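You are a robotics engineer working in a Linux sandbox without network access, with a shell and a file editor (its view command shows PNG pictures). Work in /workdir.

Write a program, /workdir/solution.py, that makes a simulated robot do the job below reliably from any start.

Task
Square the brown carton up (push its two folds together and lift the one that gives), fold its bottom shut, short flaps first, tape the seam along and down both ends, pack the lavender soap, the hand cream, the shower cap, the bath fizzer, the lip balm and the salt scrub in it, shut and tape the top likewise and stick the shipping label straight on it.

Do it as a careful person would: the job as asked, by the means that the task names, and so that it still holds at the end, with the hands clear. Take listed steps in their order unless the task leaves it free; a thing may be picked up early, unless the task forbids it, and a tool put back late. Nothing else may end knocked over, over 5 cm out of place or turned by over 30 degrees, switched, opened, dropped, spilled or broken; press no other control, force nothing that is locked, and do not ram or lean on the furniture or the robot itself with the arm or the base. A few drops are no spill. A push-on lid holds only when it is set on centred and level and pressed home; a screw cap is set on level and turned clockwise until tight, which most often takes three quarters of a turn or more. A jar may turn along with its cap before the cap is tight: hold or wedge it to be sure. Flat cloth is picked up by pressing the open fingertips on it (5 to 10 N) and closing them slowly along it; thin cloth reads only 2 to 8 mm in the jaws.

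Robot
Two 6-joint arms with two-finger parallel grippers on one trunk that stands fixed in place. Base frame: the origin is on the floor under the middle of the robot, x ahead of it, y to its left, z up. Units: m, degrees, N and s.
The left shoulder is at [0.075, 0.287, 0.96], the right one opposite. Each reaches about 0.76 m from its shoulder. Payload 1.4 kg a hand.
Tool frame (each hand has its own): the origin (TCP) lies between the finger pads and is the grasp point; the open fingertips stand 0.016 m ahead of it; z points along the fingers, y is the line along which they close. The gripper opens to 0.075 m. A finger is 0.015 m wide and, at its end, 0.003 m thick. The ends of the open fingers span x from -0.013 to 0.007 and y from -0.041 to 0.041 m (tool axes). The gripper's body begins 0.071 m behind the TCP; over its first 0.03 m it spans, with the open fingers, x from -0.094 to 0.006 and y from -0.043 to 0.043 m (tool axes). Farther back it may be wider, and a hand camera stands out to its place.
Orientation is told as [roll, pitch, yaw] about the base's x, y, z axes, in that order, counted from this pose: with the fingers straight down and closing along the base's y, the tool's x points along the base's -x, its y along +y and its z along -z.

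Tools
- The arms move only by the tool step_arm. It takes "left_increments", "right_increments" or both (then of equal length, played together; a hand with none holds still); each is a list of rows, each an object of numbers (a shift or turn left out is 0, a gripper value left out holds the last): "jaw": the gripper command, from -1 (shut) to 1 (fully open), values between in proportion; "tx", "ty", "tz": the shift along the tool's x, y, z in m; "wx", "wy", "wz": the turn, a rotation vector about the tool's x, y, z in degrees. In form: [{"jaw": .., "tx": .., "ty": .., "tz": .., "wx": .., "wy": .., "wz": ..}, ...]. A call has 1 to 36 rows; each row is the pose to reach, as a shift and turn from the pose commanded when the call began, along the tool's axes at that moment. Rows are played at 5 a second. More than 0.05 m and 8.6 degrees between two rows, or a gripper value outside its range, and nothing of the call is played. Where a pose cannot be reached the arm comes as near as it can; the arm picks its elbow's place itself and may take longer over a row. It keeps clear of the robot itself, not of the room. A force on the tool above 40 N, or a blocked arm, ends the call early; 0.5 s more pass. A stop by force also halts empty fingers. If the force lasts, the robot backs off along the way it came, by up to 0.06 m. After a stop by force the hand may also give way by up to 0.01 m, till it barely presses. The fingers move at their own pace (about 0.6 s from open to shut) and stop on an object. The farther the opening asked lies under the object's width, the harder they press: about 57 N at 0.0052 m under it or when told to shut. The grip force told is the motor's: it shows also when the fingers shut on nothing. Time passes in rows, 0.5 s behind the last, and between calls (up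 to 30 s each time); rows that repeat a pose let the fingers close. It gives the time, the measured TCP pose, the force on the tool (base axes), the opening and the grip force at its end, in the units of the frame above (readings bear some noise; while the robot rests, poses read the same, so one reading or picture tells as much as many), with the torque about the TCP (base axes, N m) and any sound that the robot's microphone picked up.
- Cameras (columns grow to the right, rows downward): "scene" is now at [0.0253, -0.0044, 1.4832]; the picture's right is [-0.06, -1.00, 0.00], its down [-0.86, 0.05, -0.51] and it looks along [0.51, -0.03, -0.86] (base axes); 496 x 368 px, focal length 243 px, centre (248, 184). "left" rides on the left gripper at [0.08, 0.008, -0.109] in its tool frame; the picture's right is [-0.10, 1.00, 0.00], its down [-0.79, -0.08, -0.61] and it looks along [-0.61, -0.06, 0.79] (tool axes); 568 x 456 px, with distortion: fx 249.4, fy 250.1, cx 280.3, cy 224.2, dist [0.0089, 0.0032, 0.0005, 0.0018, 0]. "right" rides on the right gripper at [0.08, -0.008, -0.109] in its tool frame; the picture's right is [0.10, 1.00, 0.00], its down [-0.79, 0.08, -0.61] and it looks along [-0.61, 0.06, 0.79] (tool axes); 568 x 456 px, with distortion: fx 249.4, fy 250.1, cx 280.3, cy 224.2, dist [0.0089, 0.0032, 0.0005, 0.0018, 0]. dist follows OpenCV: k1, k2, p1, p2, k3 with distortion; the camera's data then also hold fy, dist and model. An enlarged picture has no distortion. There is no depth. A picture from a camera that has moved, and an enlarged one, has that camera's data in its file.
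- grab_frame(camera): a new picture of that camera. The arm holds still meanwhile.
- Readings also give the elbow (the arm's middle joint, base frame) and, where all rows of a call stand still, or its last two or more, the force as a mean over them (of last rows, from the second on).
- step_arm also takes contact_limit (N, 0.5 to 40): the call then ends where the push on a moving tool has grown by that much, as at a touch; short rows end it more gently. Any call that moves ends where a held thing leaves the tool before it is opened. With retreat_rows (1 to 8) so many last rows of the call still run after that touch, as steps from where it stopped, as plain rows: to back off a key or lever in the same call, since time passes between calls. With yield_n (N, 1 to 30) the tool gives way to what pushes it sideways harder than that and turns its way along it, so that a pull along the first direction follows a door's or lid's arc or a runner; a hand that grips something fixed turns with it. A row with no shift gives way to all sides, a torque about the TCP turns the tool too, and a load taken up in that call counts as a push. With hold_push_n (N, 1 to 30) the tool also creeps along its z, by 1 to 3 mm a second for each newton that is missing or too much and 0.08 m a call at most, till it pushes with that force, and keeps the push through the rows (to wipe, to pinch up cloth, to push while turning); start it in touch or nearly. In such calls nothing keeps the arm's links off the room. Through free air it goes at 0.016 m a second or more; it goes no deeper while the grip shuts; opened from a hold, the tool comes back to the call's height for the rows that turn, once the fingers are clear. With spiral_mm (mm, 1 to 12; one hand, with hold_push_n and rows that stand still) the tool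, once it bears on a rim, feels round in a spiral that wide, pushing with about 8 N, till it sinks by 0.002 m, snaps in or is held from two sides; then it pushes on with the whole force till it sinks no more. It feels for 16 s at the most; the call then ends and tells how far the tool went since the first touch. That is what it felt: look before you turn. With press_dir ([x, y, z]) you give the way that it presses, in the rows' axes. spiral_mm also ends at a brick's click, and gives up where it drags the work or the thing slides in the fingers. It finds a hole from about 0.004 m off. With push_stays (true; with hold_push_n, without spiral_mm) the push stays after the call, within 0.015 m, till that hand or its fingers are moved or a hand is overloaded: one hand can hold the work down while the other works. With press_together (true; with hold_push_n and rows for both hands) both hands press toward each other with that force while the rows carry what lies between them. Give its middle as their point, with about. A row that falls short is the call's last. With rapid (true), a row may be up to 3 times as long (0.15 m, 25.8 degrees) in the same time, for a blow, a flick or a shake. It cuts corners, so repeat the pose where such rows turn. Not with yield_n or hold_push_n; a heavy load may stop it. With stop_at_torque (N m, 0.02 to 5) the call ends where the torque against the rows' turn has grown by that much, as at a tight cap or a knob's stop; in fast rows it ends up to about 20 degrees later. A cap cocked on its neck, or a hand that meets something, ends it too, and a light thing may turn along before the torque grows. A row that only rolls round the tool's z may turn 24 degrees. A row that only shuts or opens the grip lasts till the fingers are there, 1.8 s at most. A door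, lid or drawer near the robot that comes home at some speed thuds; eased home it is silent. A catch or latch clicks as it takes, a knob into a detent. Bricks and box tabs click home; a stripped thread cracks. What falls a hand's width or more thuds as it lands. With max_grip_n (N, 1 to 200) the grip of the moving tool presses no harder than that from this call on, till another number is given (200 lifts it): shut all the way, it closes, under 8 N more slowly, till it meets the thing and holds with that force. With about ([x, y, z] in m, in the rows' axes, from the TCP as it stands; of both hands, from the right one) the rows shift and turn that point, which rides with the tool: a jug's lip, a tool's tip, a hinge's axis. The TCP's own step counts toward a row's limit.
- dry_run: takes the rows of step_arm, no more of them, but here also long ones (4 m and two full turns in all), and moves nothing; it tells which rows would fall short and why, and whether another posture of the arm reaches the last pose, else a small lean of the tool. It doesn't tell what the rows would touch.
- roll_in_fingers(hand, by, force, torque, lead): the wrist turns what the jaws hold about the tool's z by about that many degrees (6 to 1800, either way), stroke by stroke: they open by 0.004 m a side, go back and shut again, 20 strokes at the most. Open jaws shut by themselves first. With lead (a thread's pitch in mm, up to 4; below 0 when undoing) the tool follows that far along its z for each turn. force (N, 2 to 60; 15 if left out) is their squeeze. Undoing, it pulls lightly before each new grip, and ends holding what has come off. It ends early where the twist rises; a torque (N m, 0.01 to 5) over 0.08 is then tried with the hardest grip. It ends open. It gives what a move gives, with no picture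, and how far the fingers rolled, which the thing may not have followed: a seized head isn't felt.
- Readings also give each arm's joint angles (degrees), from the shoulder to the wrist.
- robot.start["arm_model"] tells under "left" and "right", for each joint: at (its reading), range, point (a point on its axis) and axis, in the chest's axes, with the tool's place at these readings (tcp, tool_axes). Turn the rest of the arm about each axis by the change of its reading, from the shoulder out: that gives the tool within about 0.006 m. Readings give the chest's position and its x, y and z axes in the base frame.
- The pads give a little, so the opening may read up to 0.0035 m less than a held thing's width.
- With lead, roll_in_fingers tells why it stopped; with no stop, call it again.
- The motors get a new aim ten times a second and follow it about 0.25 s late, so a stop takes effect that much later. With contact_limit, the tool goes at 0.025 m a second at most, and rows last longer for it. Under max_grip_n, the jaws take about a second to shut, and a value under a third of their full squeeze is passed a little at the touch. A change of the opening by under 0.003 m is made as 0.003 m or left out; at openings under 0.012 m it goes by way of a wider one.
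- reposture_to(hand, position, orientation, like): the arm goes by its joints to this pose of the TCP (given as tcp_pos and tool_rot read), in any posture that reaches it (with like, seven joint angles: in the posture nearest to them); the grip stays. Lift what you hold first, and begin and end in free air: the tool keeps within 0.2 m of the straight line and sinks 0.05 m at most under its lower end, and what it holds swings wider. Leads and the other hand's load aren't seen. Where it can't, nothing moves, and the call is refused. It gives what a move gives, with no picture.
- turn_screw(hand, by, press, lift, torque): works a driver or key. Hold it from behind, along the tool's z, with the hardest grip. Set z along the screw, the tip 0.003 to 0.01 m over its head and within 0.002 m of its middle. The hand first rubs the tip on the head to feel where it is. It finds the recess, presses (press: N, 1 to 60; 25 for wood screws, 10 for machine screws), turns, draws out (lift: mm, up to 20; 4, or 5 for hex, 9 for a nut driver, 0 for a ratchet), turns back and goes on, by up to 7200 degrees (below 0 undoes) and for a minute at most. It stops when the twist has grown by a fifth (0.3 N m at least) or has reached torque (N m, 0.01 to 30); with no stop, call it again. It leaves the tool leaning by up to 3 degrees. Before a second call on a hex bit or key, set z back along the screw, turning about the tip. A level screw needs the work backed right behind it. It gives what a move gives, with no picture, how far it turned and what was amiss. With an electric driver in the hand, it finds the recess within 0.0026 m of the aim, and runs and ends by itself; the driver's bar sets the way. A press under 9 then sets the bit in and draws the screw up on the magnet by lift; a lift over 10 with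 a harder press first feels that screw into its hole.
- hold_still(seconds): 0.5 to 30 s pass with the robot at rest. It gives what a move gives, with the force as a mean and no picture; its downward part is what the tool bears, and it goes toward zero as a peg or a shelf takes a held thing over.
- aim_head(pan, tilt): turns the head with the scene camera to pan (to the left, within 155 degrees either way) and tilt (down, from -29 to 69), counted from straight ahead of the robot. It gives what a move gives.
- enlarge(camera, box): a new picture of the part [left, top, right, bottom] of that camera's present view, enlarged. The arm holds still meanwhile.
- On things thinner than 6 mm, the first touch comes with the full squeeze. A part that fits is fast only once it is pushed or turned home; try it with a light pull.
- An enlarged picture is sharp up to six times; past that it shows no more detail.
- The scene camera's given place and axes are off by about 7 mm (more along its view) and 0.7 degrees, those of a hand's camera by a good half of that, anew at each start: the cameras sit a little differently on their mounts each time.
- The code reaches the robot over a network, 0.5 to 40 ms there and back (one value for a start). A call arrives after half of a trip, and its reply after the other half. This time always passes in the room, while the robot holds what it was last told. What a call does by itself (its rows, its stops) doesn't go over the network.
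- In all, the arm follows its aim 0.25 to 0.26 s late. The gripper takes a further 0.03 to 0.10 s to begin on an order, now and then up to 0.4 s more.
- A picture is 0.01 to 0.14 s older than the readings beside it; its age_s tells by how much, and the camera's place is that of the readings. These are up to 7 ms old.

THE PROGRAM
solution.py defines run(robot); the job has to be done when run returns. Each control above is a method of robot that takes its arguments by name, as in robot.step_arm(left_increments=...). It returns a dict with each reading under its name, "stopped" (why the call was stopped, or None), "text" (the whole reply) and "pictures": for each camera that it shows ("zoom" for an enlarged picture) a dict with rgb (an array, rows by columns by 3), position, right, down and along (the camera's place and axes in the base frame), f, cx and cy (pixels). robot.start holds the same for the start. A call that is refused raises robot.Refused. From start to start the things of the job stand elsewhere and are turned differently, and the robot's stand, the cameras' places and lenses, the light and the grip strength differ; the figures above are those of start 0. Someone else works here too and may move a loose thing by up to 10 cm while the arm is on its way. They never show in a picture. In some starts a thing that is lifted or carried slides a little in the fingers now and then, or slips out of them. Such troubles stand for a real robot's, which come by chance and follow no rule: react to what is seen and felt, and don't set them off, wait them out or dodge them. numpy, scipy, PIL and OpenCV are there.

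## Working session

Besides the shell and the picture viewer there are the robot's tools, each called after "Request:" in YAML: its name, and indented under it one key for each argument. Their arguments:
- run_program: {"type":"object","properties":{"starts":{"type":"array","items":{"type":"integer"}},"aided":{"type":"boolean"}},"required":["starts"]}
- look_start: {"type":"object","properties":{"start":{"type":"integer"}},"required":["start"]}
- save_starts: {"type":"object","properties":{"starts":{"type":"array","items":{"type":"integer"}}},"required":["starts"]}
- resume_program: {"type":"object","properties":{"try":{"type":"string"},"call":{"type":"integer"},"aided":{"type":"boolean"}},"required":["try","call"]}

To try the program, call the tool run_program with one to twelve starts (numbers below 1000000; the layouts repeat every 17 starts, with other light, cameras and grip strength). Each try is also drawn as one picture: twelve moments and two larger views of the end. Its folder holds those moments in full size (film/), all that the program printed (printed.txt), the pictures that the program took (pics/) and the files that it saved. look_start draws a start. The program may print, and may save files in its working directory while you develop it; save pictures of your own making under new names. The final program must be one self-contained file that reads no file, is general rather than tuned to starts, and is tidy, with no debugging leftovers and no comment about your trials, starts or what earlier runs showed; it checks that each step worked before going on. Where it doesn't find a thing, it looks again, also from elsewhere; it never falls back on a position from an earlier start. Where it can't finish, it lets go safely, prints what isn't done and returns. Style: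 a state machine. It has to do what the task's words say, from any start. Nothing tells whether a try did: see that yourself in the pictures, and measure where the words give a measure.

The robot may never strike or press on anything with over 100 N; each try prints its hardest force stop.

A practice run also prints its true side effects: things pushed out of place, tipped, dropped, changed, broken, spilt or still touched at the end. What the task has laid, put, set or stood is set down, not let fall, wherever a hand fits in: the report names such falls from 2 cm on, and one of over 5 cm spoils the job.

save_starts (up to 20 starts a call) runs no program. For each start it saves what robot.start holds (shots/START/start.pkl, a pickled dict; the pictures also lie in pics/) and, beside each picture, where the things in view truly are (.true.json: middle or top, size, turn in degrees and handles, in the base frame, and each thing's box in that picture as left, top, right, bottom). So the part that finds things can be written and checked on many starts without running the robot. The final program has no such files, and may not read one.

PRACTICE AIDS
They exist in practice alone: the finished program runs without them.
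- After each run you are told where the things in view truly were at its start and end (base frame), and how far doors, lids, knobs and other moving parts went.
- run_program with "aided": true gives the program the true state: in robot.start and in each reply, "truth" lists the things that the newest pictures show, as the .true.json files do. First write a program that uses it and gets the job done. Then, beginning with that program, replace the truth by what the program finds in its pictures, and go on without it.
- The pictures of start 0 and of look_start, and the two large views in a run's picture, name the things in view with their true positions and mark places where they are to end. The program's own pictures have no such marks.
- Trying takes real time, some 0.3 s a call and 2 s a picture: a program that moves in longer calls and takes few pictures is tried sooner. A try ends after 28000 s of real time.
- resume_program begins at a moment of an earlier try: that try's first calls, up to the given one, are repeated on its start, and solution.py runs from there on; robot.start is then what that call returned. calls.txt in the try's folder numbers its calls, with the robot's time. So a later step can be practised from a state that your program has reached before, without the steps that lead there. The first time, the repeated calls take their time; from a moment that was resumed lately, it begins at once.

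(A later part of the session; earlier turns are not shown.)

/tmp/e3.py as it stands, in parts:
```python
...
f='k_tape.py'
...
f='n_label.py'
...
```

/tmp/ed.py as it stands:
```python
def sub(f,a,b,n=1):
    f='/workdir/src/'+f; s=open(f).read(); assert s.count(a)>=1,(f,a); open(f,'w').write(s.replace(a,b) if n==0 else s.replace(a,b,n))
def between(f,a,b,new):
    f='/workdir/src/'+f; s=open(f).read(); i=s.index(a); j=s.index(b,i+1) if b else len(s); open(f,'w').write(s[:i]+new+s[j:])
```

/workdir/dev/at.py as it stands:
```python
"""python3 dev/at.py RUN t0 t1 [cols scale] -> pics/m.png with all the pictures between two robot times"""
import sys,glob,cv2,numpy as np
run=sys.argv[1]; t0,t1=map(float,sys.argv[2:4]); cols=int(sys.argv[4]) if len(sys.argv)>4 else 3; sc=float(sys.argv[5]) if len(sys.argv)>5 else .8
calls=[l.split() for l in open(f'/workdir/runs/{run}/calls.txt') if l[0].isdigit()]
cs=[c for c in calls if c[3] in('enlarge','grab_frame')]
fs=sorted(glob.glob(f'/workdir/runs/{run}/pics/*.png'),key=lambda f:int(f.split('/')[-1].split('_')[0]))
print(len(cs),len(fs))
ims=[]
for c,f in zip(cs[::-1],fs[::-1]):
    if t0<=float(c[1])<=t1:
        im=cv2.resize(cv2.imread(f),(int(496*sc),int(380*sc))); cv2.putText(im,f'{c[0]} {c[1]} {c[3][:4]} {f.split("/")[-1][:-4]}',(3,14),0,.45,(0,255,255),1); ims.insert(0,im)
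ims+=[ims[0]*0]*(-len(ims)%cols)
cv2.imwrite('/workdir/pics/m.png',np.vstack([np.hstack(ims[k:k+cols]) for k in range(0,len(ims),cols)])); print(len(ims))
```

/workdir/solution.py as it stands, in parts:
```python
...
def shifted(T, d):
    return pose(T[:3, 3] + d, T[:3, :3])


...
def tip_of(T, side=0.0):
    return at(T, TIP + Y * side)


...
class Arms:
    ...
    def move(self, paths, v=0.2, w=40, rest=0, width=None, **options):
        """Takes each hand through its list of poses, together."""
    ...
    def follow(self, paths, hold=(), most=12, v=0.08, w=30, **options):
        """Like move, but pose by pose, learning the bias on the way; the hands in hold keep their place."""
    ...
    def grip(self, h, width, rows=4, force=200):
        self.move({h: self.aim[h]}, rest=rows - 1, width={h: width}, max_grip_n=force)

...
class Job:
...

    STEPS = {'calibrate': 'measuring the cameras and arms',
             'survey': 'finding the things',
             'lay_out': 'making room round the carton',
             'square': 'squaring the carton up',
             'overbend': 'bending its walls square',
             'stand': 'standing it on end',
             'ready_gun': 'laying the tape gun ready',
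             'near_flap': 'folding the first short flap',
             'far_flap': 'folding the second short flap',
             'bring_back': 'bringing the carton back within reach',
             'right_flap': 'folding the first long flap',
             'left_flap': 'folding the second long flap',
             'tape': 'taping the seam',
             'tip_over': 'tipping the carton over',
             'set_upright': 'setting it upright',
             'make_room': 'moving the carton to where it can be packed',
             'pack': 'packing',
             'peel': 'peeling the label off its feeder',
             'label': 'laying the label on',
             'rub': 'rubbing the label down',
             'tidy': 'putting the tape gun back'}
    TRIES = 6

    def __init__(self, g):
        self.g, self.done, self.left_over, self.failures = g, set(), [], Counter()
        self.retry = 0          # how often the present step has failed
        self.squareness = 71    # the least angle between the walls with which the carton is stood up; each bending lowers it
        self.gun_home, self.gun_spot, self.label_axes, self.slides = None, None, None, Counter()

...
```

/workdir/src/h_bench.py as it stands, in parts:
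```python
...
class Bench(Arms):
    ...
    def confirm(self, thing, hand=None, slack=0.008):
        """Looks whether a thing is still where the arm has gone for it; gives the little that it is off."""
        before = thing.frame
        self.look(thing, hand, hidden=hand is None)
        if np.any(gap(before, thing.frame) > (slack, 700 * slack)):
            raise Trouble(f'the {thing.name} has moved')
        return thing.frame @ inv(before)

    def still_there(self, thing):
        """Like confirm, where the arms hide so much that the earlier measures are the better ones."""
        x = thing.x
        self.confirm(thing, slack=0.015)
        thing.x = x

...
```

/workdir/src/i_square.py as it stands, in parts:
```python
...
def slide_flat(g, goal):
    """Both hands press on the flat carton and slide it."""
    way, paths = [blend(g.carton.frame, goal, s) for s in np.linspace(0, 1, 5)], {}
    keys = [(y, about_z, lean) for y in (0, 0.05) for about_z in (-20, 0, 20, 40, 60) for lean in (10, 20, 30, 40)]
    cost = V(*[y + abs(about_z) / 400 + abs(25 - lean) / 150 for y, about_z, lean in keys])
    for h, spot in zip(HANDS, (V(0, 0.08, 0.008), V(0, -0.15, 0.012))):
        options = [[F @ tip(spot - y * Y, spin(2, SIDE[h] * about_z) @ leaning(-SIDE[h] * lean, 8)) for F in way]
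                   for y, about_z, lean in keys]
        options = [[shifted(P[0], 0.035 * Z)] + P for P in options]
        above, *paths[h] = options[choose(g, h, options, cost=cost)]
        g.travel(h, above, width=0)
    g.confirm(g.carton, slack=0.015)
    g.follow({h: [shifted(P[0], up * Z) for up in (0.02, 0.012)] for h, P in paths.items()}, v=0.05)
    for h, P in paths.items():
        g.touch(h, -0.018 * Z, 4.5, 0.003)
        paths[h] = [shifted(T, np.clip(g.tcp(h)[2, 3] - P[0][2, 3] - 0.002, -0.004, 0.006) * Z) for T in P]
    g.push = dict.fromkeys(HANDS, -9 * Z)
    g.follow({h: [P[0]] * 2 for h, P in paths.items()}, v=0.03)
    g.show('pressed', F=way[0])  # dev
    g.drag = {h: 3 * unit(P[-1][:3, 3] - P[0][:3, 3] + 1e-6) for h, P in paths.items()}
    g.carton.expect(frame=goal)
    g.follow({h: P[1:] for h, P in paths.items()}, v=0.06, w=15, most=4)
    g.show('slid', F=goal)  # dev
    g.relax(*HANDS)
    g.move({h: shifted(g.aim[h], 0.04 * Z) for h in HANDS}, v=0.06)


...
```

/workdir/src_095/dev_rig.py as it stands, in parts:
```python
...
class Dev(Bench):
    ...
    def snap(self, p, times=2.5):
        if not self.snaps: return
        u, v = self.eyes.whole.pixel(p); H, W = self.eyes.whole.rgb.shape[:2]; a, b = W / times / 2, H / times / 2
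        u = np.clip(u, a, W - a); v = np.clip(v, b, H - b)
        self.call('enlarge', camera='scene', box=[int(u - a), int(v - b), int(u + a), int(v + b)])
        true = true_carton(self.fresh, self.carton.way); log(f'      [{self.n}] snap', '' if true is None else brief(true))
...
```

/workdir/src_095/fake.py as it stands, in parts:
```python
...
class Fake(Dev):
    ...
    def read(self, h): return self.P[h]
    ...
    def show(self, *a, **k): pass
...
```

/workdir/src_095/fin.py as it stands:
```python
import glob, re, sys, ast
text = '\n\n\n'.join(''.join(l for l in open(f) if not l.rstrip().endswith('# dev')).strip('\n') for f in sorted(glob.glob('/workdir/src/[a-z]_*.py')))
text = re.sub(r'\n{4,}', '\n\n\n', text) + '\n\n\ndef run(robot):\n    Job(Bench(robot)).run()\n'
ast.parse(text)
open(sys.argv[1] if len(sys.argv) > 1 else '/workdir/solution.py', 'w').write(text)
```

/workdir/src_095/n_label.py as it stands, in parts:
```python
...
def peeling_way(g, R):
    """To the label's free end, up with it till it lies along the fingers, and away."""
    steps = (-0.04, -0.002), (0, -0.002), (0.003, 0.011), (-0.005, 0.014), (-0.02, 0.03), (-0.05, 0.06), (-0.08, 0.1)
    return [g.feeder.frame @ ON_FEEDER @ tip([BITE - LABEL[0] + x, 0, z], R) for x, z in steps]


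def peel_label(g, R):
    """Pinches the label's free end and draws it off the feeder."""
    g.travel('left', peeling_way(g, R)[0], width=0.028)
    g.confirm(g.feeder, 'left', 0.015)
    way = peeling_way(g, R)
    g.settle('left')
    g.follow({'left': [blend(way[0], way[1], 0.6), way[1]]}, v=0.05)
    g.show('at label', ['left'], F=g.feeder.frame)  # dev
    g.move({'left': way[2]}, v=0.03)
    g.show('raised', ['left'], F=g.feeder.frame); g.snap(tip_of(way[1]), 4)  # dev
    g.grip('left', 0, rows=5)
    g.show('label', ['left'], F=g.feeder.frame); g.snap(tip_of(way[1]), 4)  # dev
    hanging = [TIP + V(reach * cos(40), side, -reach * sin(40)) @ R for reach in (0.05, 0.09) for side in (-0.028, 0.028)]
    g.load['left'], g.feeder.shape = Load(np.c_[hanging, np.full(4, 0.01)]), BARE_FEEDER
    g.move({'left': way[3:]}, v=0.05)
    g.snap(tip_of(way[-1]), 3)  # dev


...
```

```bash
cd /workdir; cp -r src src_096; cp solution.py dev/final_096.py; cd src; cat > /tmp/e.py <<'EOF'
exec(open('/tmp/ed.py').read())
sub('n_label.py', "(0.003, 0.011), (-0.005, 0.014), (-0.02, 0.03)", "(0.005, 0.016), (-0.004, 0.019), (-0.02, 0.032)")
sub('n_label.py', """    g.move({'left': way[2]}, v=0.03)
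    g.show('raised', ['left'], F=g.feeder.frame); g.snap(tip_of(way[1]), 4)  # dev
    g.grip('left', 0, rows=5)
""", """    g.follow({'left': [way[2]] * 2}, v=0.03)
    g.show('raised', ['left'], F=g.feeder.frame); g.snap(tip_of(way[1]), 4)  # dev
    try:
        g.grip('left', 0, rows=5)
    except Trouble:     # the label may stick to a finger by now, so the hand stays and tries a little higher
        g.move({'left': shifted(g.aim['left'], 0.004 * Z)}, v=0.03)
        g.grip('left', 0, rows=5)
""")
sub('h_bench.py', """    def still_there(self, thing):""", """    def still_there(self, thing, slack=0.015):""")
sub('h_bench.py', """        self.confirm(thing, slack=0.015)""", """        self.confirm(thing, slack=slack)""")
sub('i_square.py', """    g.confirm(g.carton, slack=0.015)""", """    g.still_there(g.carton, 0.026)""")
EOF
python3 /tmp/e.py; cd ..; for r in 64 56 53; do python3 dev/at.py 096_start$r 0 1 >/dev/null 2>&1; done; cat > dev/end2.py <<'EOF'
"""python3 dev/end2.py RUN... -> for each: bottom taped, packed, labelled"""
import sys,glob,cv2,numpy as np
rows=[]
for run in sys.argv[1:]:
    calls=[l.split() for l in open(f'/workdir/runs/{run}/calls.txt') if l[0].isdigit()]
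    cs=[c for c in calls if c[3] in('enlarge','grab_frame')]
    fs=sorted(glob.glob(f'/workdir/runs/{run}/pics/*.png'),key=lambda f:int(f.split('/')[-1].split('_')[0]))
    z=[(float(c[1]),f) for c,f in zip(cs[::-1],fs[::-1]) if c[3]=='enlarge'][::-1]
    L=[(float(l.split()[0]),l) for l in open(f'/workdir/runs/{run}/printed.txt') if l[0].isdigit()]
    def before(t): return [f for s,f in z if s<=t+.5][-1]
    ts=[[t for t,l in L if 'tipping' in l][:1],[t for t,l in L if 'setting it up' in l][-1:],[t for t,l in L if 'first short' in l][-1:],[t for t,l in L if 'gun back' in l][:1]]
    ims=[cv2.resize(cv2.imread(before(t[0])),(440,326)) if t else np.zeros((326,440,3),np.uint8) for t in ts]
    cv2.putText(ims[0],run,(3,16),0,.6,(0,255,255),2); rows.append(np.hstack(ims))
cv2.imwrite('/workdir/pics/m.png',np.vstack(rows))
EOF
python3 dev/end2.py 096_start64 096_start56 096_start53 094_start36 094_start57; cd src; python3 fake.py 15 2>&1 | tail -8 | cut -c1-200; cd ..; python3 src/fin.py; python3 dev/lint.py solution.py | tail -2
```

```text
0 s: peeling the label off its feeder
0 s: laying the label on
0 s: rubbing the label down
0 s: putting the tape gun back
The job is done.
--- 15 robot 867s cpu 36s high 1.08 | square 351 205 13 | overbend 380 73 13 | far_flap 422 57 37 | pack^ 313 42 17 | far_flap^ 422 57 37
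    tip_over: l clear 4@travel:carry/label feeder «lf.swing({h: way}, width=None if width i»
    pack^: r clear 3@pick/bath fizzer «grip('right', 0, rows=7, force=good.sque»
unknown on g/self set()
longest 140 lines 2722
```

View /workdir/pics/m.png

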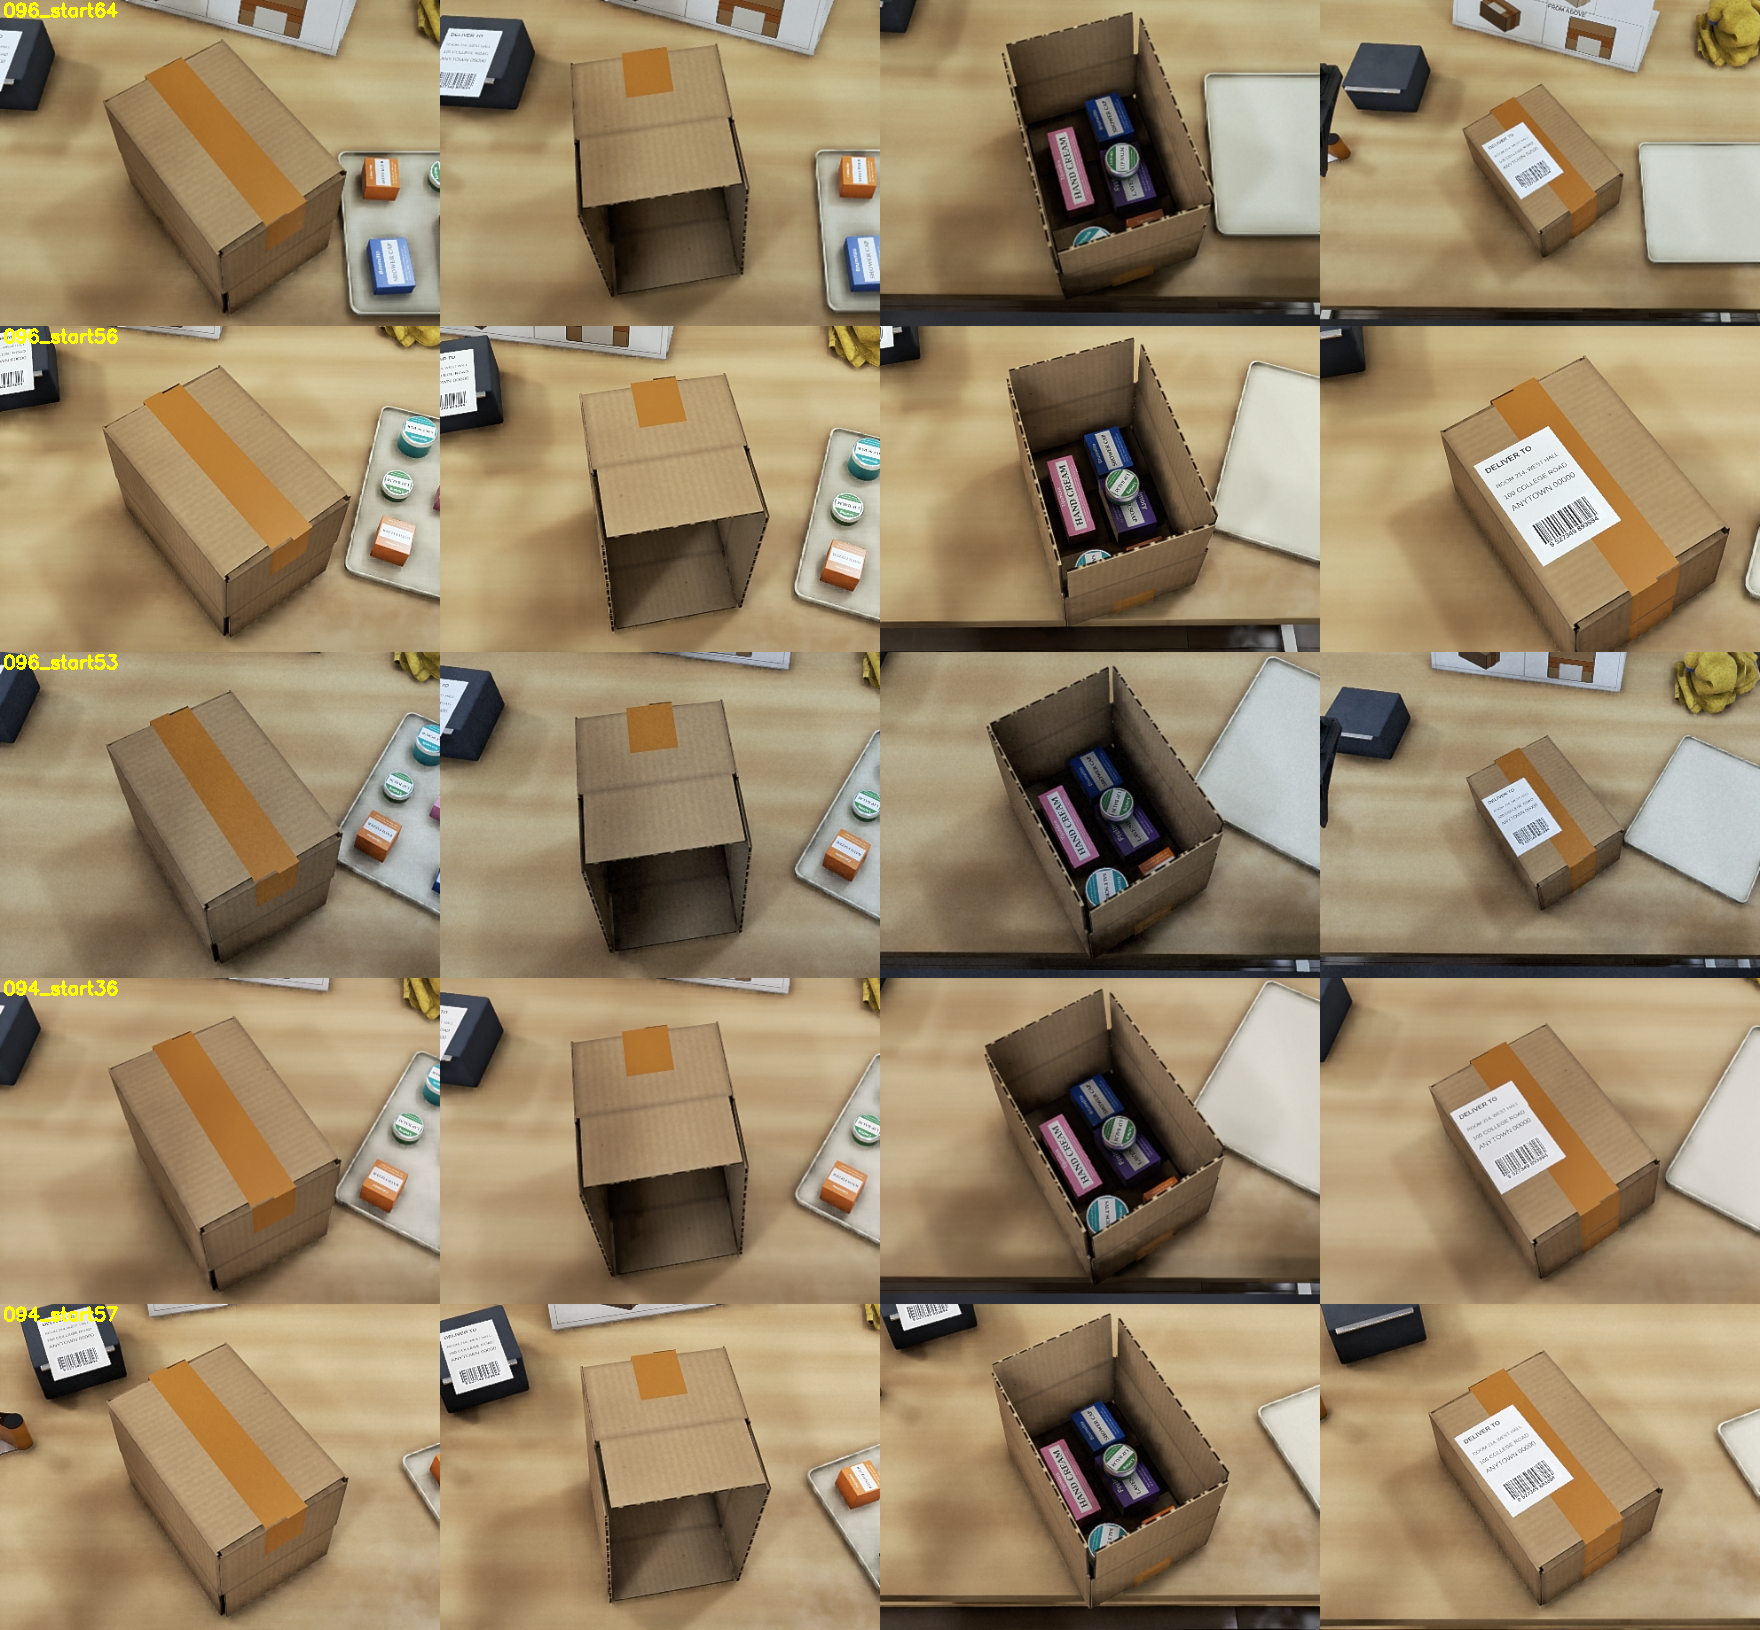

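Request:
run_program:
  starts: [100,58,60,62]

```text
start 100: the program ran to its end; ended at 1353 s after 957 calls; force stops 0; side effects: none; picture: runs/097_start100/film.png
truly, at the start (base frame, m): lavender soap middle [0.244, -0.321, 0.758], turned 18.0 degrees; brown carton inside top [0.245, 0.23, 0.818], turned -90.0 degrees; hand cream middle [0.236, -0.235, 0.759], turned 12.0 degrees; shower cap middle [0.195, -0.158, 0.757], turned 18.0 degrees; bath fizzer middle [0.306, -0.128, 0.762], turned 12.0 degrees; lip balm middle [0.336, -0.208, 0.754], turned 15.0 degrees; salt scrub middle [0.344, -0.291, 0.762], turned 15.0 degrees; shipping label middle [0.489, 0.355, 0.815], turned -90.0 degrees; brown carton right wall middle [0.29, 0.045, 0.744], turned to 2.0 degrees (shut 90.0, open 0.0); gift tray middle [0.27, -0.226, 0.745], turned 15.0 degrees; brown carton right top flap middle [0.375, 0.045, 0.744], turned to -0.0 degrees (shut 90.0, open 0.0); brown carton left wall middle [0.29, 0.265, 0.748], turned to 2.0 degrees (shut 90.0, open 0.0); brown carton left top flap middle [0.375, 0.265, 0.748], turned to 0.0 degrees (shut 90.0, open 0.0); brown carton front top flap middle [0.379, 0.23, 0.742], turned to 0.0 degrees (shut 90.0, open 0.0); brown carton back wall middle [0.29, 0.08, 0.751], turned to 178.0 degrees (shut 90.0, open 0.0); brown carton back top flap middle [0.379, 0.08, 0.751], turned to 0.0 degrees (shut 90.0, open 0.0)
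truly, at the end (base frame, m): brown carton middle [0.373, 0.12, 0.792], turned 37.0 degrees; shipping label middle [0.397, 0.086, 0.845], turned -53.0 degrees; red tape gun middle [0.308, 0.516, 0.769], turned -1.0 degrees
truly, parts that move: brown carton right wall turns from 90 (shut) to 0 (open) degrees: 2 at the start, 2 to 92.8 on the way, 89.1 at the end; brown carton right top flap turns from 90 (shut) to 0 (open) degrees: -0 at the start, -19.7 to 133.1 on the way, 89.9 at the end; brown carton left wall turns from 90 (shut) to 0 (open) degrees: 2 at the start, 2 to 135 on the way, 89.1 at the end; brown carton left top flap turns from 90 (shut) to 0 (open) degrees: 0 at the start, -2.4 to 136.3 on the way, 89.9 at the end; brown carton front top flap turns from 90 (shut) to 0 (open) degrees: 0 at the start, -1.4 to 90.3 on the way, 90.2 at the end; brown carton back wall turns from 90 (shut) to 0 (open) degrees: 178 at the start, 45 to 178 on the way, 90.9 at the end; brown carton back top flap turns from 90 (shut) to 0 (open) degrees: 0 at the start, -1.2 to 90.3 on the way, 90 at the end; brown carton right bottom flap turns from 90 (shut) to 0 (open) degrees: -0 at the start, -0 to 128.1 on the way, 89.7 at the end
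1 s: measuring the cameras and arms
61 s: finding the things
85 s: making room round the carton
125 s: making room round the carton
143 s: making room round the carton
143 s: squaring the carton up
178 s: bending its walls square
204 s: standing it on end
Trouble: the flap is not between the fingers
227 s: standing it on end
265 s: laying the tape gun ready
285 s: folding the first short flap
334 s: folding the second short flap
374 s: folding the first long flap
422 s: folding the second long flap
451 s: taping the seam
583 s: tipping the carton over
704 s: setting it upright
729 s: packing
765 s: packing
784 s: packing
817 s: packing
837 s: packing
870 s: packing
902 s: packing
935 s: packing
972 s: folding the first short flap
1016 s: folding the second short flap
1058 s: folding the first long flap
1102 s: folding the second long flap
1132 s: taping the seam
1259 s: peeling the label off its feeder
1276 s: laying the label on
1287 s: rubbing the label down
1327 s: putting the tape gun back
The job is done.

start 58: the program ran to its end; ended at 1265 s after 896 calls; force stops 0; side effects: none; picture: runs/097_start58/film.png
truly, at the start (base frame, m): lavender soap middle [0.543, -0.249, 0.758], turned 134.0 degrees; hand cream middle [0.47, -0.294, 0.759], turned 128.0 degrees; shower cap middle [0.419, -0.365, 0.757], turned 134.0 degrees; bath fizzer middle [0.343, -0.279, 0.762], turned 128.0 degrees; lip balm middle [0.402, -0.217, 0.754], turned 131.0 degrees; salt scrub middle [0.472, -0.173, 0.762], turned 131.0 degrees; brown carton back bottom flap middle [0.394, 0.047, 0.751], turned to 0.0 degrees (shut 90.0, open 0.0); brown carton front bottom flap middle [0.389, 0.197, 0.742], turned to 0.0 degrees (shut 90.0, open 0.0);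 brown carton right bottom flap middle [0.399, 0.012, 0.744], turned to -0.0 degrees (shut 90.0, open 0.0); brown carton left bottom flap middle [0.392, 0.232, 0.748], turned to 0.0 degrees (shut 90.0, open 0.0); brown carton back wall middle [0.483, 0.05, 0.751], turned to 178.0 degrees (shut 90.0, open 0.0); brown carton right wall middle [0.484, 0.014, 0.744], turned to 2.0 degrees (shut 90.0, open 0.0); brown carton left wall middle [0.477, 0.235, 0.748], turned to 2.0 degrees (shut 90.0, open 0.0); brown carton back top flap middle [0.571, 0.052, 0.751], turned to 0.0 degrees (shut 90.0, open 0.0); brown carton front top flap middle [0.567, 0.202, 0.742], turned to 0.0 degrees (shut 90.0, open 0.0); brown carton right top flap middle [0.569, 0.017, 0.744], turned to -0.0 degrees (shut 90.0, open 0.0)
truly, at the end (base frame, m): brown carton middle [0.376, 0.066, 0.792], turned 36.0 degrees; shipping label middle [0.405, 0.033, 0.845], turned -54.0 degrees
truly, parts that move: brown carton back bottom flap turns from 90 (shut) to 0 (open) degrees: 0 at the start, -24.8 to 90.3 on the way, 90 at the end; brown carton front bottom flap turns from 90 (shut) to 0 (open) degrees: 0 at the start, -1.4 to 90.3 on the way, 90 at the end; brown carton right bottom flap turns from 90 (shut) to 0 (open) degrees: -0 at the start, -0 to 128 on the way, 89.7 at the end; brown carton left bottom flap turns from 90 (shut) to 0 (open) degrees: 0 at the start, 0 to 129.4 on the way, 89.7 at the end; brown carton back wall turns from 90 (shut) to 0 (open) degrees: 178 at the start, 45 to 178 on the way, 90.9 at the end; brown carton right wall turns from 90 (shut) to 0 (open) degrees: 2 at the start, 2 to 135 on the way, 89.1 at the end; brown carton left wall turns from 90 (shut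) to 0 (open) degrees: 2 at the start, 2 to 135 on the way, 89.1 at the end; brown carton back top flap turns from 90 (shut) to 0 (open) degrees: 0 at the start, -1.3 to 90.3 on the way, 90.3 at the end
1 s: measuring the cameras and arms
61 s: finding the things
61 s: making room round the carton
117 s: making room round the carton
142 s: making room round the carton
142 s: squaring the carton up
183 s: bending its walls square
210 s: standing it on end
238 s: laying the tape gun ready
257 s: folding the first short flap
307 s: folding the second short flap
348 s: folding the first long flap
394 s: folding the second long flap
426 s: taping the seam
555 s: tipping the carton over
646 s: setting it upright
671 s: packing
706 s: packing
737 s: packing
771 s: packing
804 s: packing
843 s: packing
882 s: folding the first short flap
924 s: folding the second short flap
964 s: folding the first long flap
1008 s: folding the second long flap
1037 s: taping the seam
1164 s: peeling the label off its feeder
1182 s: laying the label on
1196 s: rubbing the label down
1239 s: putting the tape gun back
The job is done.

start 60: the program ran to its end; ended at 1236 s after 901 calls; force stops 0; side effects: salt scrub was let fall 2 cm into its place; picture: runs/097_start60/film.png
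truly, at the start (base frame, m): lavender soap middle [0.305, -0.203, 0.758], turned -107.0 degrees; brown carton inside top [0.336, 0.148, 0.818], turned -74.0 degrees; hand cream middle [0.379, -0.247, 0.759], turned -113.0 degrees; shower cap middle [0.466, -0.257, 0.757], turned -107.0 degrees; bath fizzer middle [0.426, -0.365, 0.762], turned -113.0 degrees; lip balm middle [0.344, -0.343, 0.754], turned -110.0 degrees; salt scrub middle [0.271, -0.303, 0.762], turned -110.0 degrees; shipping label middle [0.543, 0.267, 0.815], turned -98.0 degrees; brown carton left bottom flap middle [0.288, 0.171, 0.748], turned to 0.0 degrees (shut 90.0, open 0.0); brown carton front bottom flap middle [0.294, 0.136, 0.742], turned to 0.0 degrees (shut 90.0, open 0.0); brown carton left wall middle [0.37, 0.194, 0.748], turned to 2.0 degrees (shut 90.0, open 0.0); brown carton back bottom flap middle [0.334, -0.008, 0.751], turned to 0.0 degrees (shut 90.0, open 0.0); brown carton back wall middle [0.419, 0.015, 0.751], turned to 178.0 degrees (shut 90.0, open 0.0); gift tray middle [0.367, -0.28, 0.745], turned -110.0 degrees; brown carton left top flap middle [0.451, 0.217, 0.748], turned to 0.0 degrees (shut 90.0, open 0.0); brown carton front top flap middle [0.465, 0.184, 0.742], turned to 0.0 degrees (shut 90.0, open 0.0)
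truly, at the end (base frame, m): brown carton middle [0.369, 0.076, 0.792], turned 35.0 degrees; shipping label middle [0.396, 0.042, 0.845], turned -54.0 degrees; red tape gun middle [0.394, 0.477, 0.769], turned -12.0 degrees
truly, parts that move: brown carton left bottom flap turns from 90 (shut) to 0 (open) degrees: 0 at the start, -0.4 to 129.5 on the way, 89.7 at the end; brown carton front bottom flap turns from 90 (shut) to 0 (open) degrees: 0 at the start, -1.6 to 90.3 on the way, 90 at the end; brown carton left wall turns from 90 (shut) to 0 (open) degrees: 2 at the start, 2 to 135 on the way, 88.9 at the end; brown carton back bottom flap turns from 90 (shut) to 0 (open) degrees: 0 at the start, -19.1 to 90.3 on the way, 90 at the end; brown carton back wall turns from 90 (shut) to 0 (open) degrees: 178 at the start, 45 to 178 on the way, 91.1 at the end; brown carton left top flap turns from 90 (shut) to 0 (open) degrees: 0 at the start, -3.6 to 136.3 on the way, 90 at the end; brown carton front top flap turns from 90 (shut) to 0 (open) degrees: 0 at the start, -1.3 to 90.3 on the way, 90.3 at the end; brown carton back top flap turns from 90 (shut) to 0 (open) degrees: 0 at the start, -1 to 90.3 on the way, 90.3 at the end
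1 s: measuring the cameras and arms
62 s: finding the things
62 s: making room round the carton
112 s: making room round the carton
130 s: making room round the carton
130 s: squaring the carton up
166 s: bending its walls square
193 s: standing it on end
220 s: laying the tape gun ready
241 s: folding the first short flap
294 s: folding the second short flap
341 s: folding the first long flap
390 s: folding the second long flap
420 s: taping the seam
549 s: tipping the carton over
618 s: setting it upright
644 s: packing
677 s: packing
711 s: packing
746 s: packing
779 s: packing
814 s: packing
853 s: folding the first short flap
897 s: folding the second short flap
938 s: folding the first long flap
982 s: folding the second long flap
1011 s: taping the seam
1140 s: peeling the label off its feeder
1158 s: laying the label on
1170 s: rubbing the label down
1212 s: putting the tape gun back
The job is done.

start 62: the program ran to its end; ended at 1231 s after 897 calls; force stops 0; side effects: none; picture: runs/097_start62/film.png
truly, at the start (base frame, m): lavender soap middle [0.336, -0.424, 0.758], turned -1.0 degrees; brown carton inside top [0.382, 0.14, 0.818], turned -79.0 degrees; hand cream middle [0.356, -0.34, 0.759], turned -7.0 degrees; shower cap middle [0.342, -0.254, 0.757], turned -1.0 degrees; bath fizzer middle [0.457, -0.262, 0.762], turned -7.0 degrees; lip balm middle [0.459, -0.347, 0.754], turned -4.0 degrees; salt scrub middle [0.441, -0.428, 0.762], turned -4.0 degrees; shipping label middle [0.589, 0.221, 0.815], turned -99.0 degrees; brown carton front bottom flap middle [0.339, 0.132, 0.742], turned to 0.0 degrees (shut 90.0, open 0.0); brown carton left bottom flap middle [0.336, 0.167, 0.748], turned to 0.0 degrees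 (shut 90.0, open 0.0); brown carton back bottom flap middle [0.367, -0.015, 0.751], turned to 0.0 degrees (shut 90.0, open 0.0); brown carton left wall middle [0.419, 0.183, 0.748], turned to 2.0 degrees (shut 90.0, open 0.0); brown carton back wall middle [0.454, 0.001, 0.751], turned to 178.0 degrees (shut 90.0, open 0.0); brown carton right bottom flap middle [0.377, -0.049, 0.744], turned to -0.0 degrees (shut 90.0, open 0.0); brown carton right wall middle [0.461, -0.034, 0.744], turned to 2.0 degrees (shut 90.0, open 0.0); brown carton left top flap middle [0.503, 0.199, 0.748], turned to 0.0 degrees (shut 90.0, open 0.0)
truly, at the end (base frame, m): brown carton middle [0.369, 0.077, 0.792], turned 33.0 degrees; shipping label middle [0.397, 0.043, 0.845], turned -57.0 degrees
truly, parts that move: brown carton front bottom flap turns from 90 (shut) to 0 (open) degrees: 0 at the start, -1.4 to 90.3 on the way, 90 at the end; brown carton left bottom flap turns from 90 (shut) to 0 (open) degrees: 0 at the start, -0.2 to 129 on the way, 89.7 at the end; brown carton back bottom flap turns from 90 (shut) to 0 (open) degrees: 0 at the start, -24.4 to 90.3 on the way, 90 at the end; brown carton left wall turns from 90 (shut) to 0 (open) degrees: 2 at the start, 2 to 135 on the way, 89.2 at the end; brown carton back wall turns from 90 (shut) to 0 (open) degrees: 178 at the start, 45 to 178 on the way, 90.8 at the end; brown carton right bottom flap turns from 90 (shut) to 0 (open) degrees: -0 at the start, -0 to 127 on the way, 89.7 at the end; brown carton right wall turns from 90 (shut) to 0 (open) degrees: 2 at the start, 2 to 135 on the way, 89.2 at the end; brown carton left top flap turns from 90 (shut) to 0 (open) degrees: 0 at the start, -2.8 to 136.2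 on the way, 90 at the end
1 s: measuring the cameras and arms
60 s: finding the things
60 s: making room round the carton
113 s: making room round the carton
113 s: squaring the carton up
148 s: bending its walls square
174 s: standing it on end
198 s: laying the tape gun ready
216 s: folding the first short flap
267 s: folding the second short flap
313 s: folding the first long flap
358 s: folding the second long flap
389 s: taping the seam
511 s: tipping the carton over
576 s: setting it upright
601 s: packing
634 s: packing
665 s: packing
698 s: packing
Trouble: something has slipped from the right hand
735 s: packing
771 s: packing
806 s: packing
848 s: folding the first short flap
891 s: folding the second short flap
930 s: folding the first long flap
975 s: folding the second long flap
1002 s: taping the seam
1132 s: peeling the label off its feeder
1148 s: laying the label on
1162 s: rubbing the label down
1203 s: putting the tape gun back
The job is done.
```

```bash
cd /workdir; cp -r src src_097; cp solution.py dev/final_097.py; python3 dev/end2.py 097_start100 097_start58 097_start60 097_start62
```

```text
(no output)
```

View /workdir/pics/m.png

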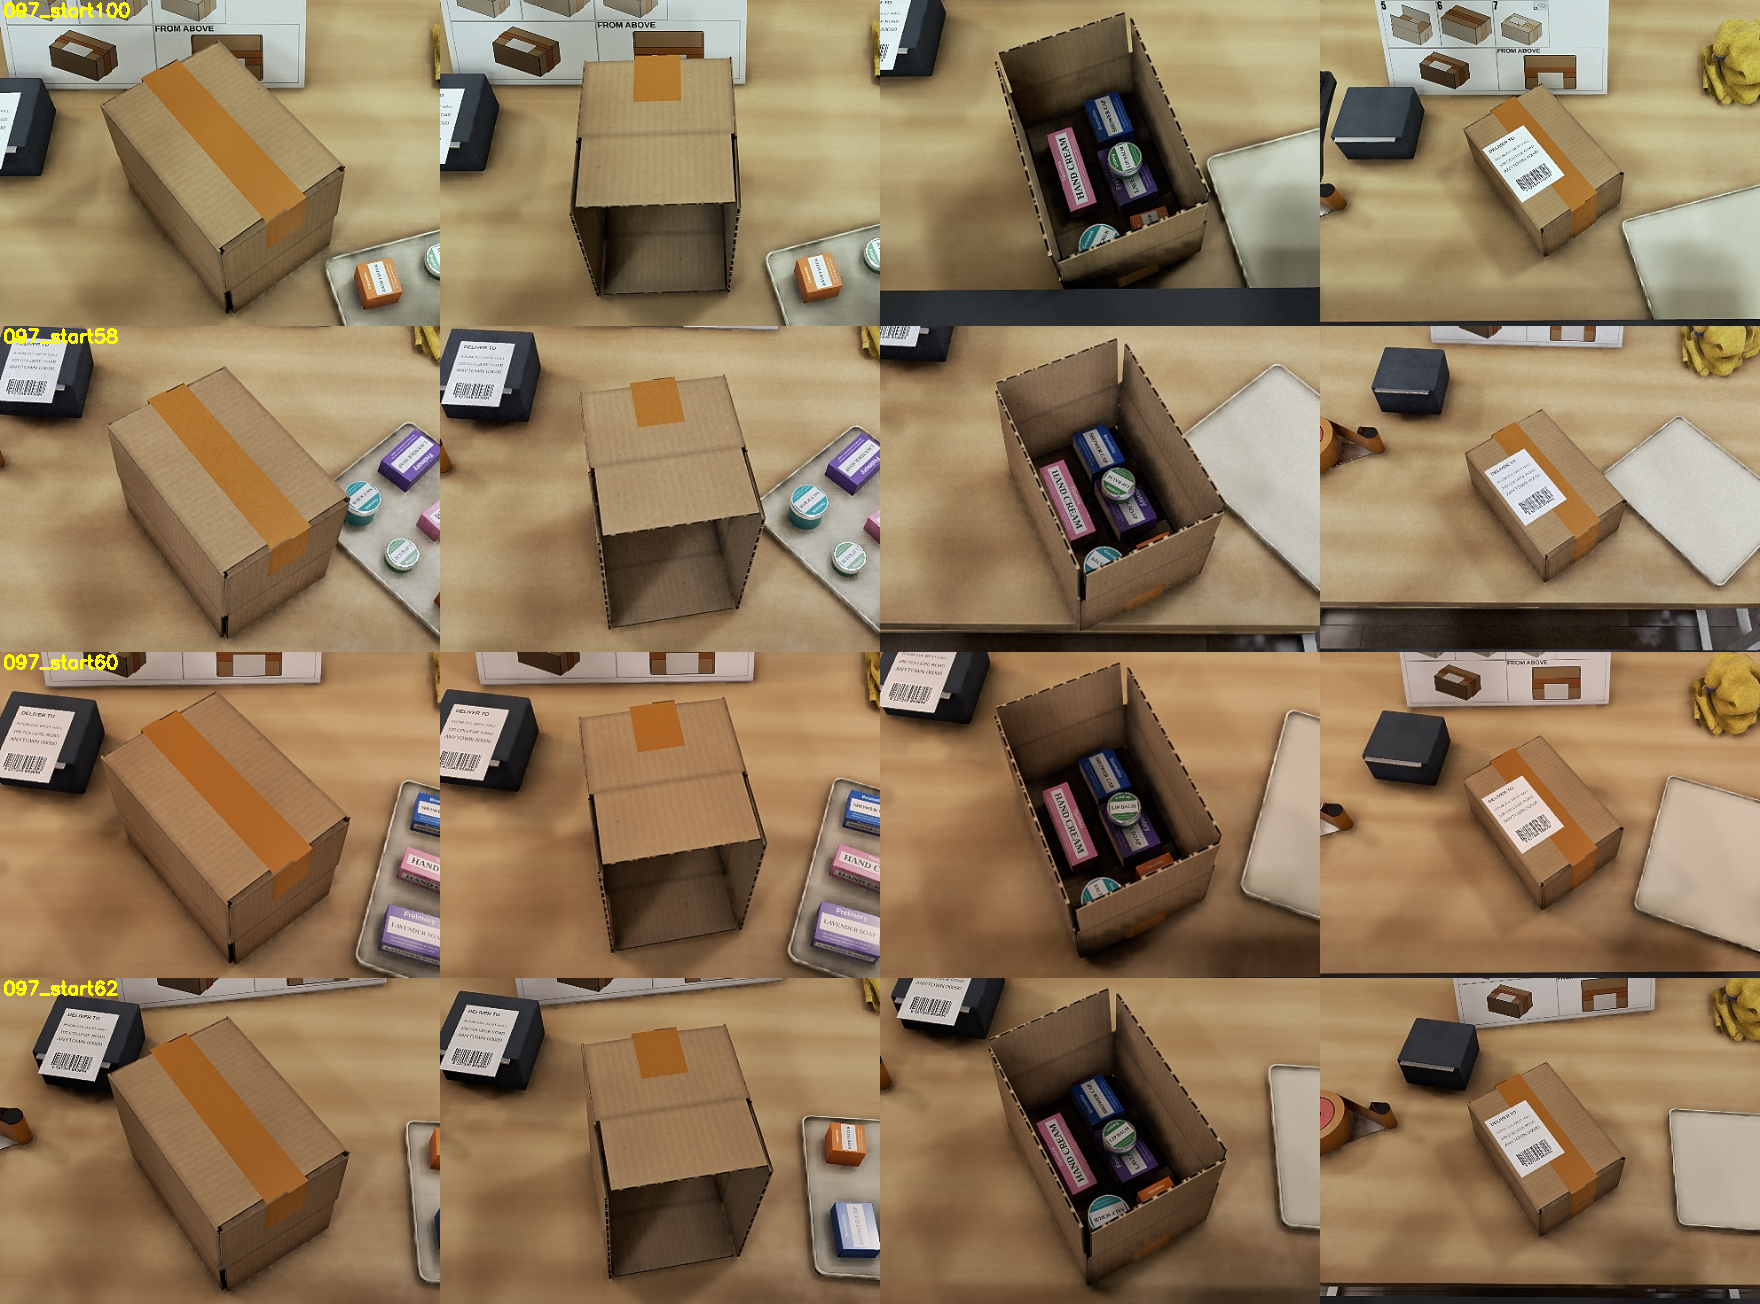

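```bash
cd /workdir; sed -n 1,40p solution.py; grep -n "#" solution.py | cut -c1-170; grep -n -i -E "open\(|pickle|truth|log\(|\bstart [0-9]|trial|debug|imwrite|import " solution.py | cut -c1-150; tail -8 solution.py
```

```text
"""Squares a flat carton up, shuts and tapes its bottom, turns it over, packs it, shuts and tapes its top, and labels it.

The robot first measures its own cameras and joints. It finds each thing by fitting its shape to the edges in the pictures,
and plans each grip and path for where the things are. The state machine at the end of the file, Job, ties the steps together.
Units are m, degrees and N; a pose is a 4 x 4 matrix."""

from collections import Counter
from contextlib import suppress
from functools import partial
from itertools import product

import cv2
import numpy as np
from scipy import sparse
from scipy.sparse.csgraph import connected_components
from scipy.spatial.transform import Rotation

# ---------------------------------------------------------------- geometry

X, Y, Z = np.eye(3)
DOWN = np.diag([-1.0, 1, -1])
TABLE = 0.74


class Trouble(Exception):
    """A step did not work."""


def V(*a):
    return np.array(a, float)


def unit(v):
    return np.asarray(v, float) / np.linalg.norm(v)


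def sin(deg):
    return np.sin(np.radians(deg))


18:# ---------------------------------------------------------------- geometry
137:# -------------------------------------------------------------- kinematics
147:SHIFT = {h: np.zeros(3) for h in HANDS}            # how far each arm's foot truly lies from that
148:ZERO = {h: np.zeros(6) for h in HANDS}             # and each joint from its reading; both are measured at the start
149:SERVO = np.radians(V(350, 330, 330, 17, 17, 10))   # N m per degree between a joint and its command
150:FLEX = V(0, 0.04, 0.04, 0.45, 0.85, 0.8)           # degrees per N m that the motors do not read
151:GUARDED = V((-0.052, 0, -0.103), (-0.021, 0, -0.043))     # points of a tool that the robot keeps 6.5 cm from its own mounting plate
224:# ---------------------------------------------------------------- planning
399:# -------------------------------------------------------------------- arms
406:        self.thing, self.width, self.home = None, 0.0, None     # the thing, the jaws' opening on it, the tool's pose to set it down
506:        for h in HANDS:     # a stop sets the commands of both arms to where they are
611:# ------------------------------------------------------- the carton's shape
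613:HALF = V(0.11, 0.075)      # half the inner length and width
615:WALL = 0.101               # height of the long walls; the short ones end CREASE lower at the shut end
617:FLOOR, RIM = 0.0075, 0.1028     # inside the upright carton; its long creases
637:# ------------------------------------------------------------------- sight
808:# Postures, far apart, from which a hand's camera sees the table, and the order in which each arm takes them.
880:# ---------------------------------------------- fitting shapes to pictures
925:SHELF = Solid((-0.08, -0.425, 0.85), (0.157, 0.425, 0.895))     # the plate that the arms stand on
1018:# ------------------------------------------------- the shapes of the things
1020:LYING, STANDING, SIDEWAYS, UPRIGHT = range(4)     # the carton: on a long wall, bottom up, on an end wall, top up
1046:FOOT = Solid((-0.115, -0.08, 0), (0.115, 0.08, 0.075), step=0.025).points     # the part of a standing carton that may meet other things
1048:# The gun's frame lies in the middle of its roller, with x from the handle to the nose and y toward the roll; its measures
1049:# tell where the roll is. It is kept on its side plate, and may come to lie with that up.
1073:# --------------------------------------------------- the things on the table
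1120:        self.taped = set()      # the ways in which it stands with tape on top
1184:        self.handy = {pitch + more: (more / 35) ** 2 for more in range(-16, 33, 8)}     # pitches to take it with, and their costs
1219:# The camera has room in the carton only while the fingers are in its far half; at the near end it stays outside, over the flap.
1234:        self.heap = 0.036       # how high the things in the carton may reach
1414:# ---------------------------------------------------- squaring the carton up
1416:# The angle between the walls, the push on the folds, and how much of the sideways shift has been made.
1622:# ------------------------------------------------------- folding the flaps
1687:# A short flap's angles, and the force at each.
1757:NOTCH = V(-0.03, 0, -0.016)   # on the slanting edge of the shut fingers
1758:SWING = {3: 9, 8: 18, 16: 18, 24: 15, 33: 11, 42: 8, 52: 6, 64: 5, 75: 5, 86: 5}   # a long flap's angles, and the force at each
1876:# ------------------------------------------------------------ the tape gun
2007:# ------------------------------------------------------------------ taping
2009:LEG = 0.045                # how far the tape goes down each end
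2187:# -------------------------------------------------- turning the carton over
2189:SQUEEZE, OFF = 13, 0.022     # with what force the hands hold it, and from how far they close in
2272:# ----------------------------------------------------------------- packing
2389:# --------------------------------------------------------------- labelling
2391:LABEL = V(0.057, 0.038)    # half its length and width; its frame has x from the free end to the end on the feeder
2392:BITE = 0.016               # how much of it the fingers hold
2430:    except Trouble:     # the label may stick to a finger by now, so the hand stays and tries a little higher
2478:# ----------------------------------------------------------------- the job
2508:        self.retry = 0          # how often the present step has failed
2509:        self.squareness = 71    # the least angle between the walls with which the carton is stood up; each bending lowers it
7:from collections import Counter
8:from contextlib import suppress
9:from functools import partial
10:from itertools import product
12:import cv2
13:import numpy as np
14:from scipy import sparse
15:from scipy.sparse.csgraph import connected_components
16:from scipy.spatial.transform import Rotation
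669:            fine = cv2.resize(np.log(self.rgb.astype(np.float32) + 25), None, fx=2, fy=2, interpolation=cv2.INTER_CUBIC)
        move_gun(self.g, self.gun_home)
        for h in HANDS:
            self.g.park(h)
        self.done.add('tidy')


def run(robot):
    Job(Bench(robot)).run()
```

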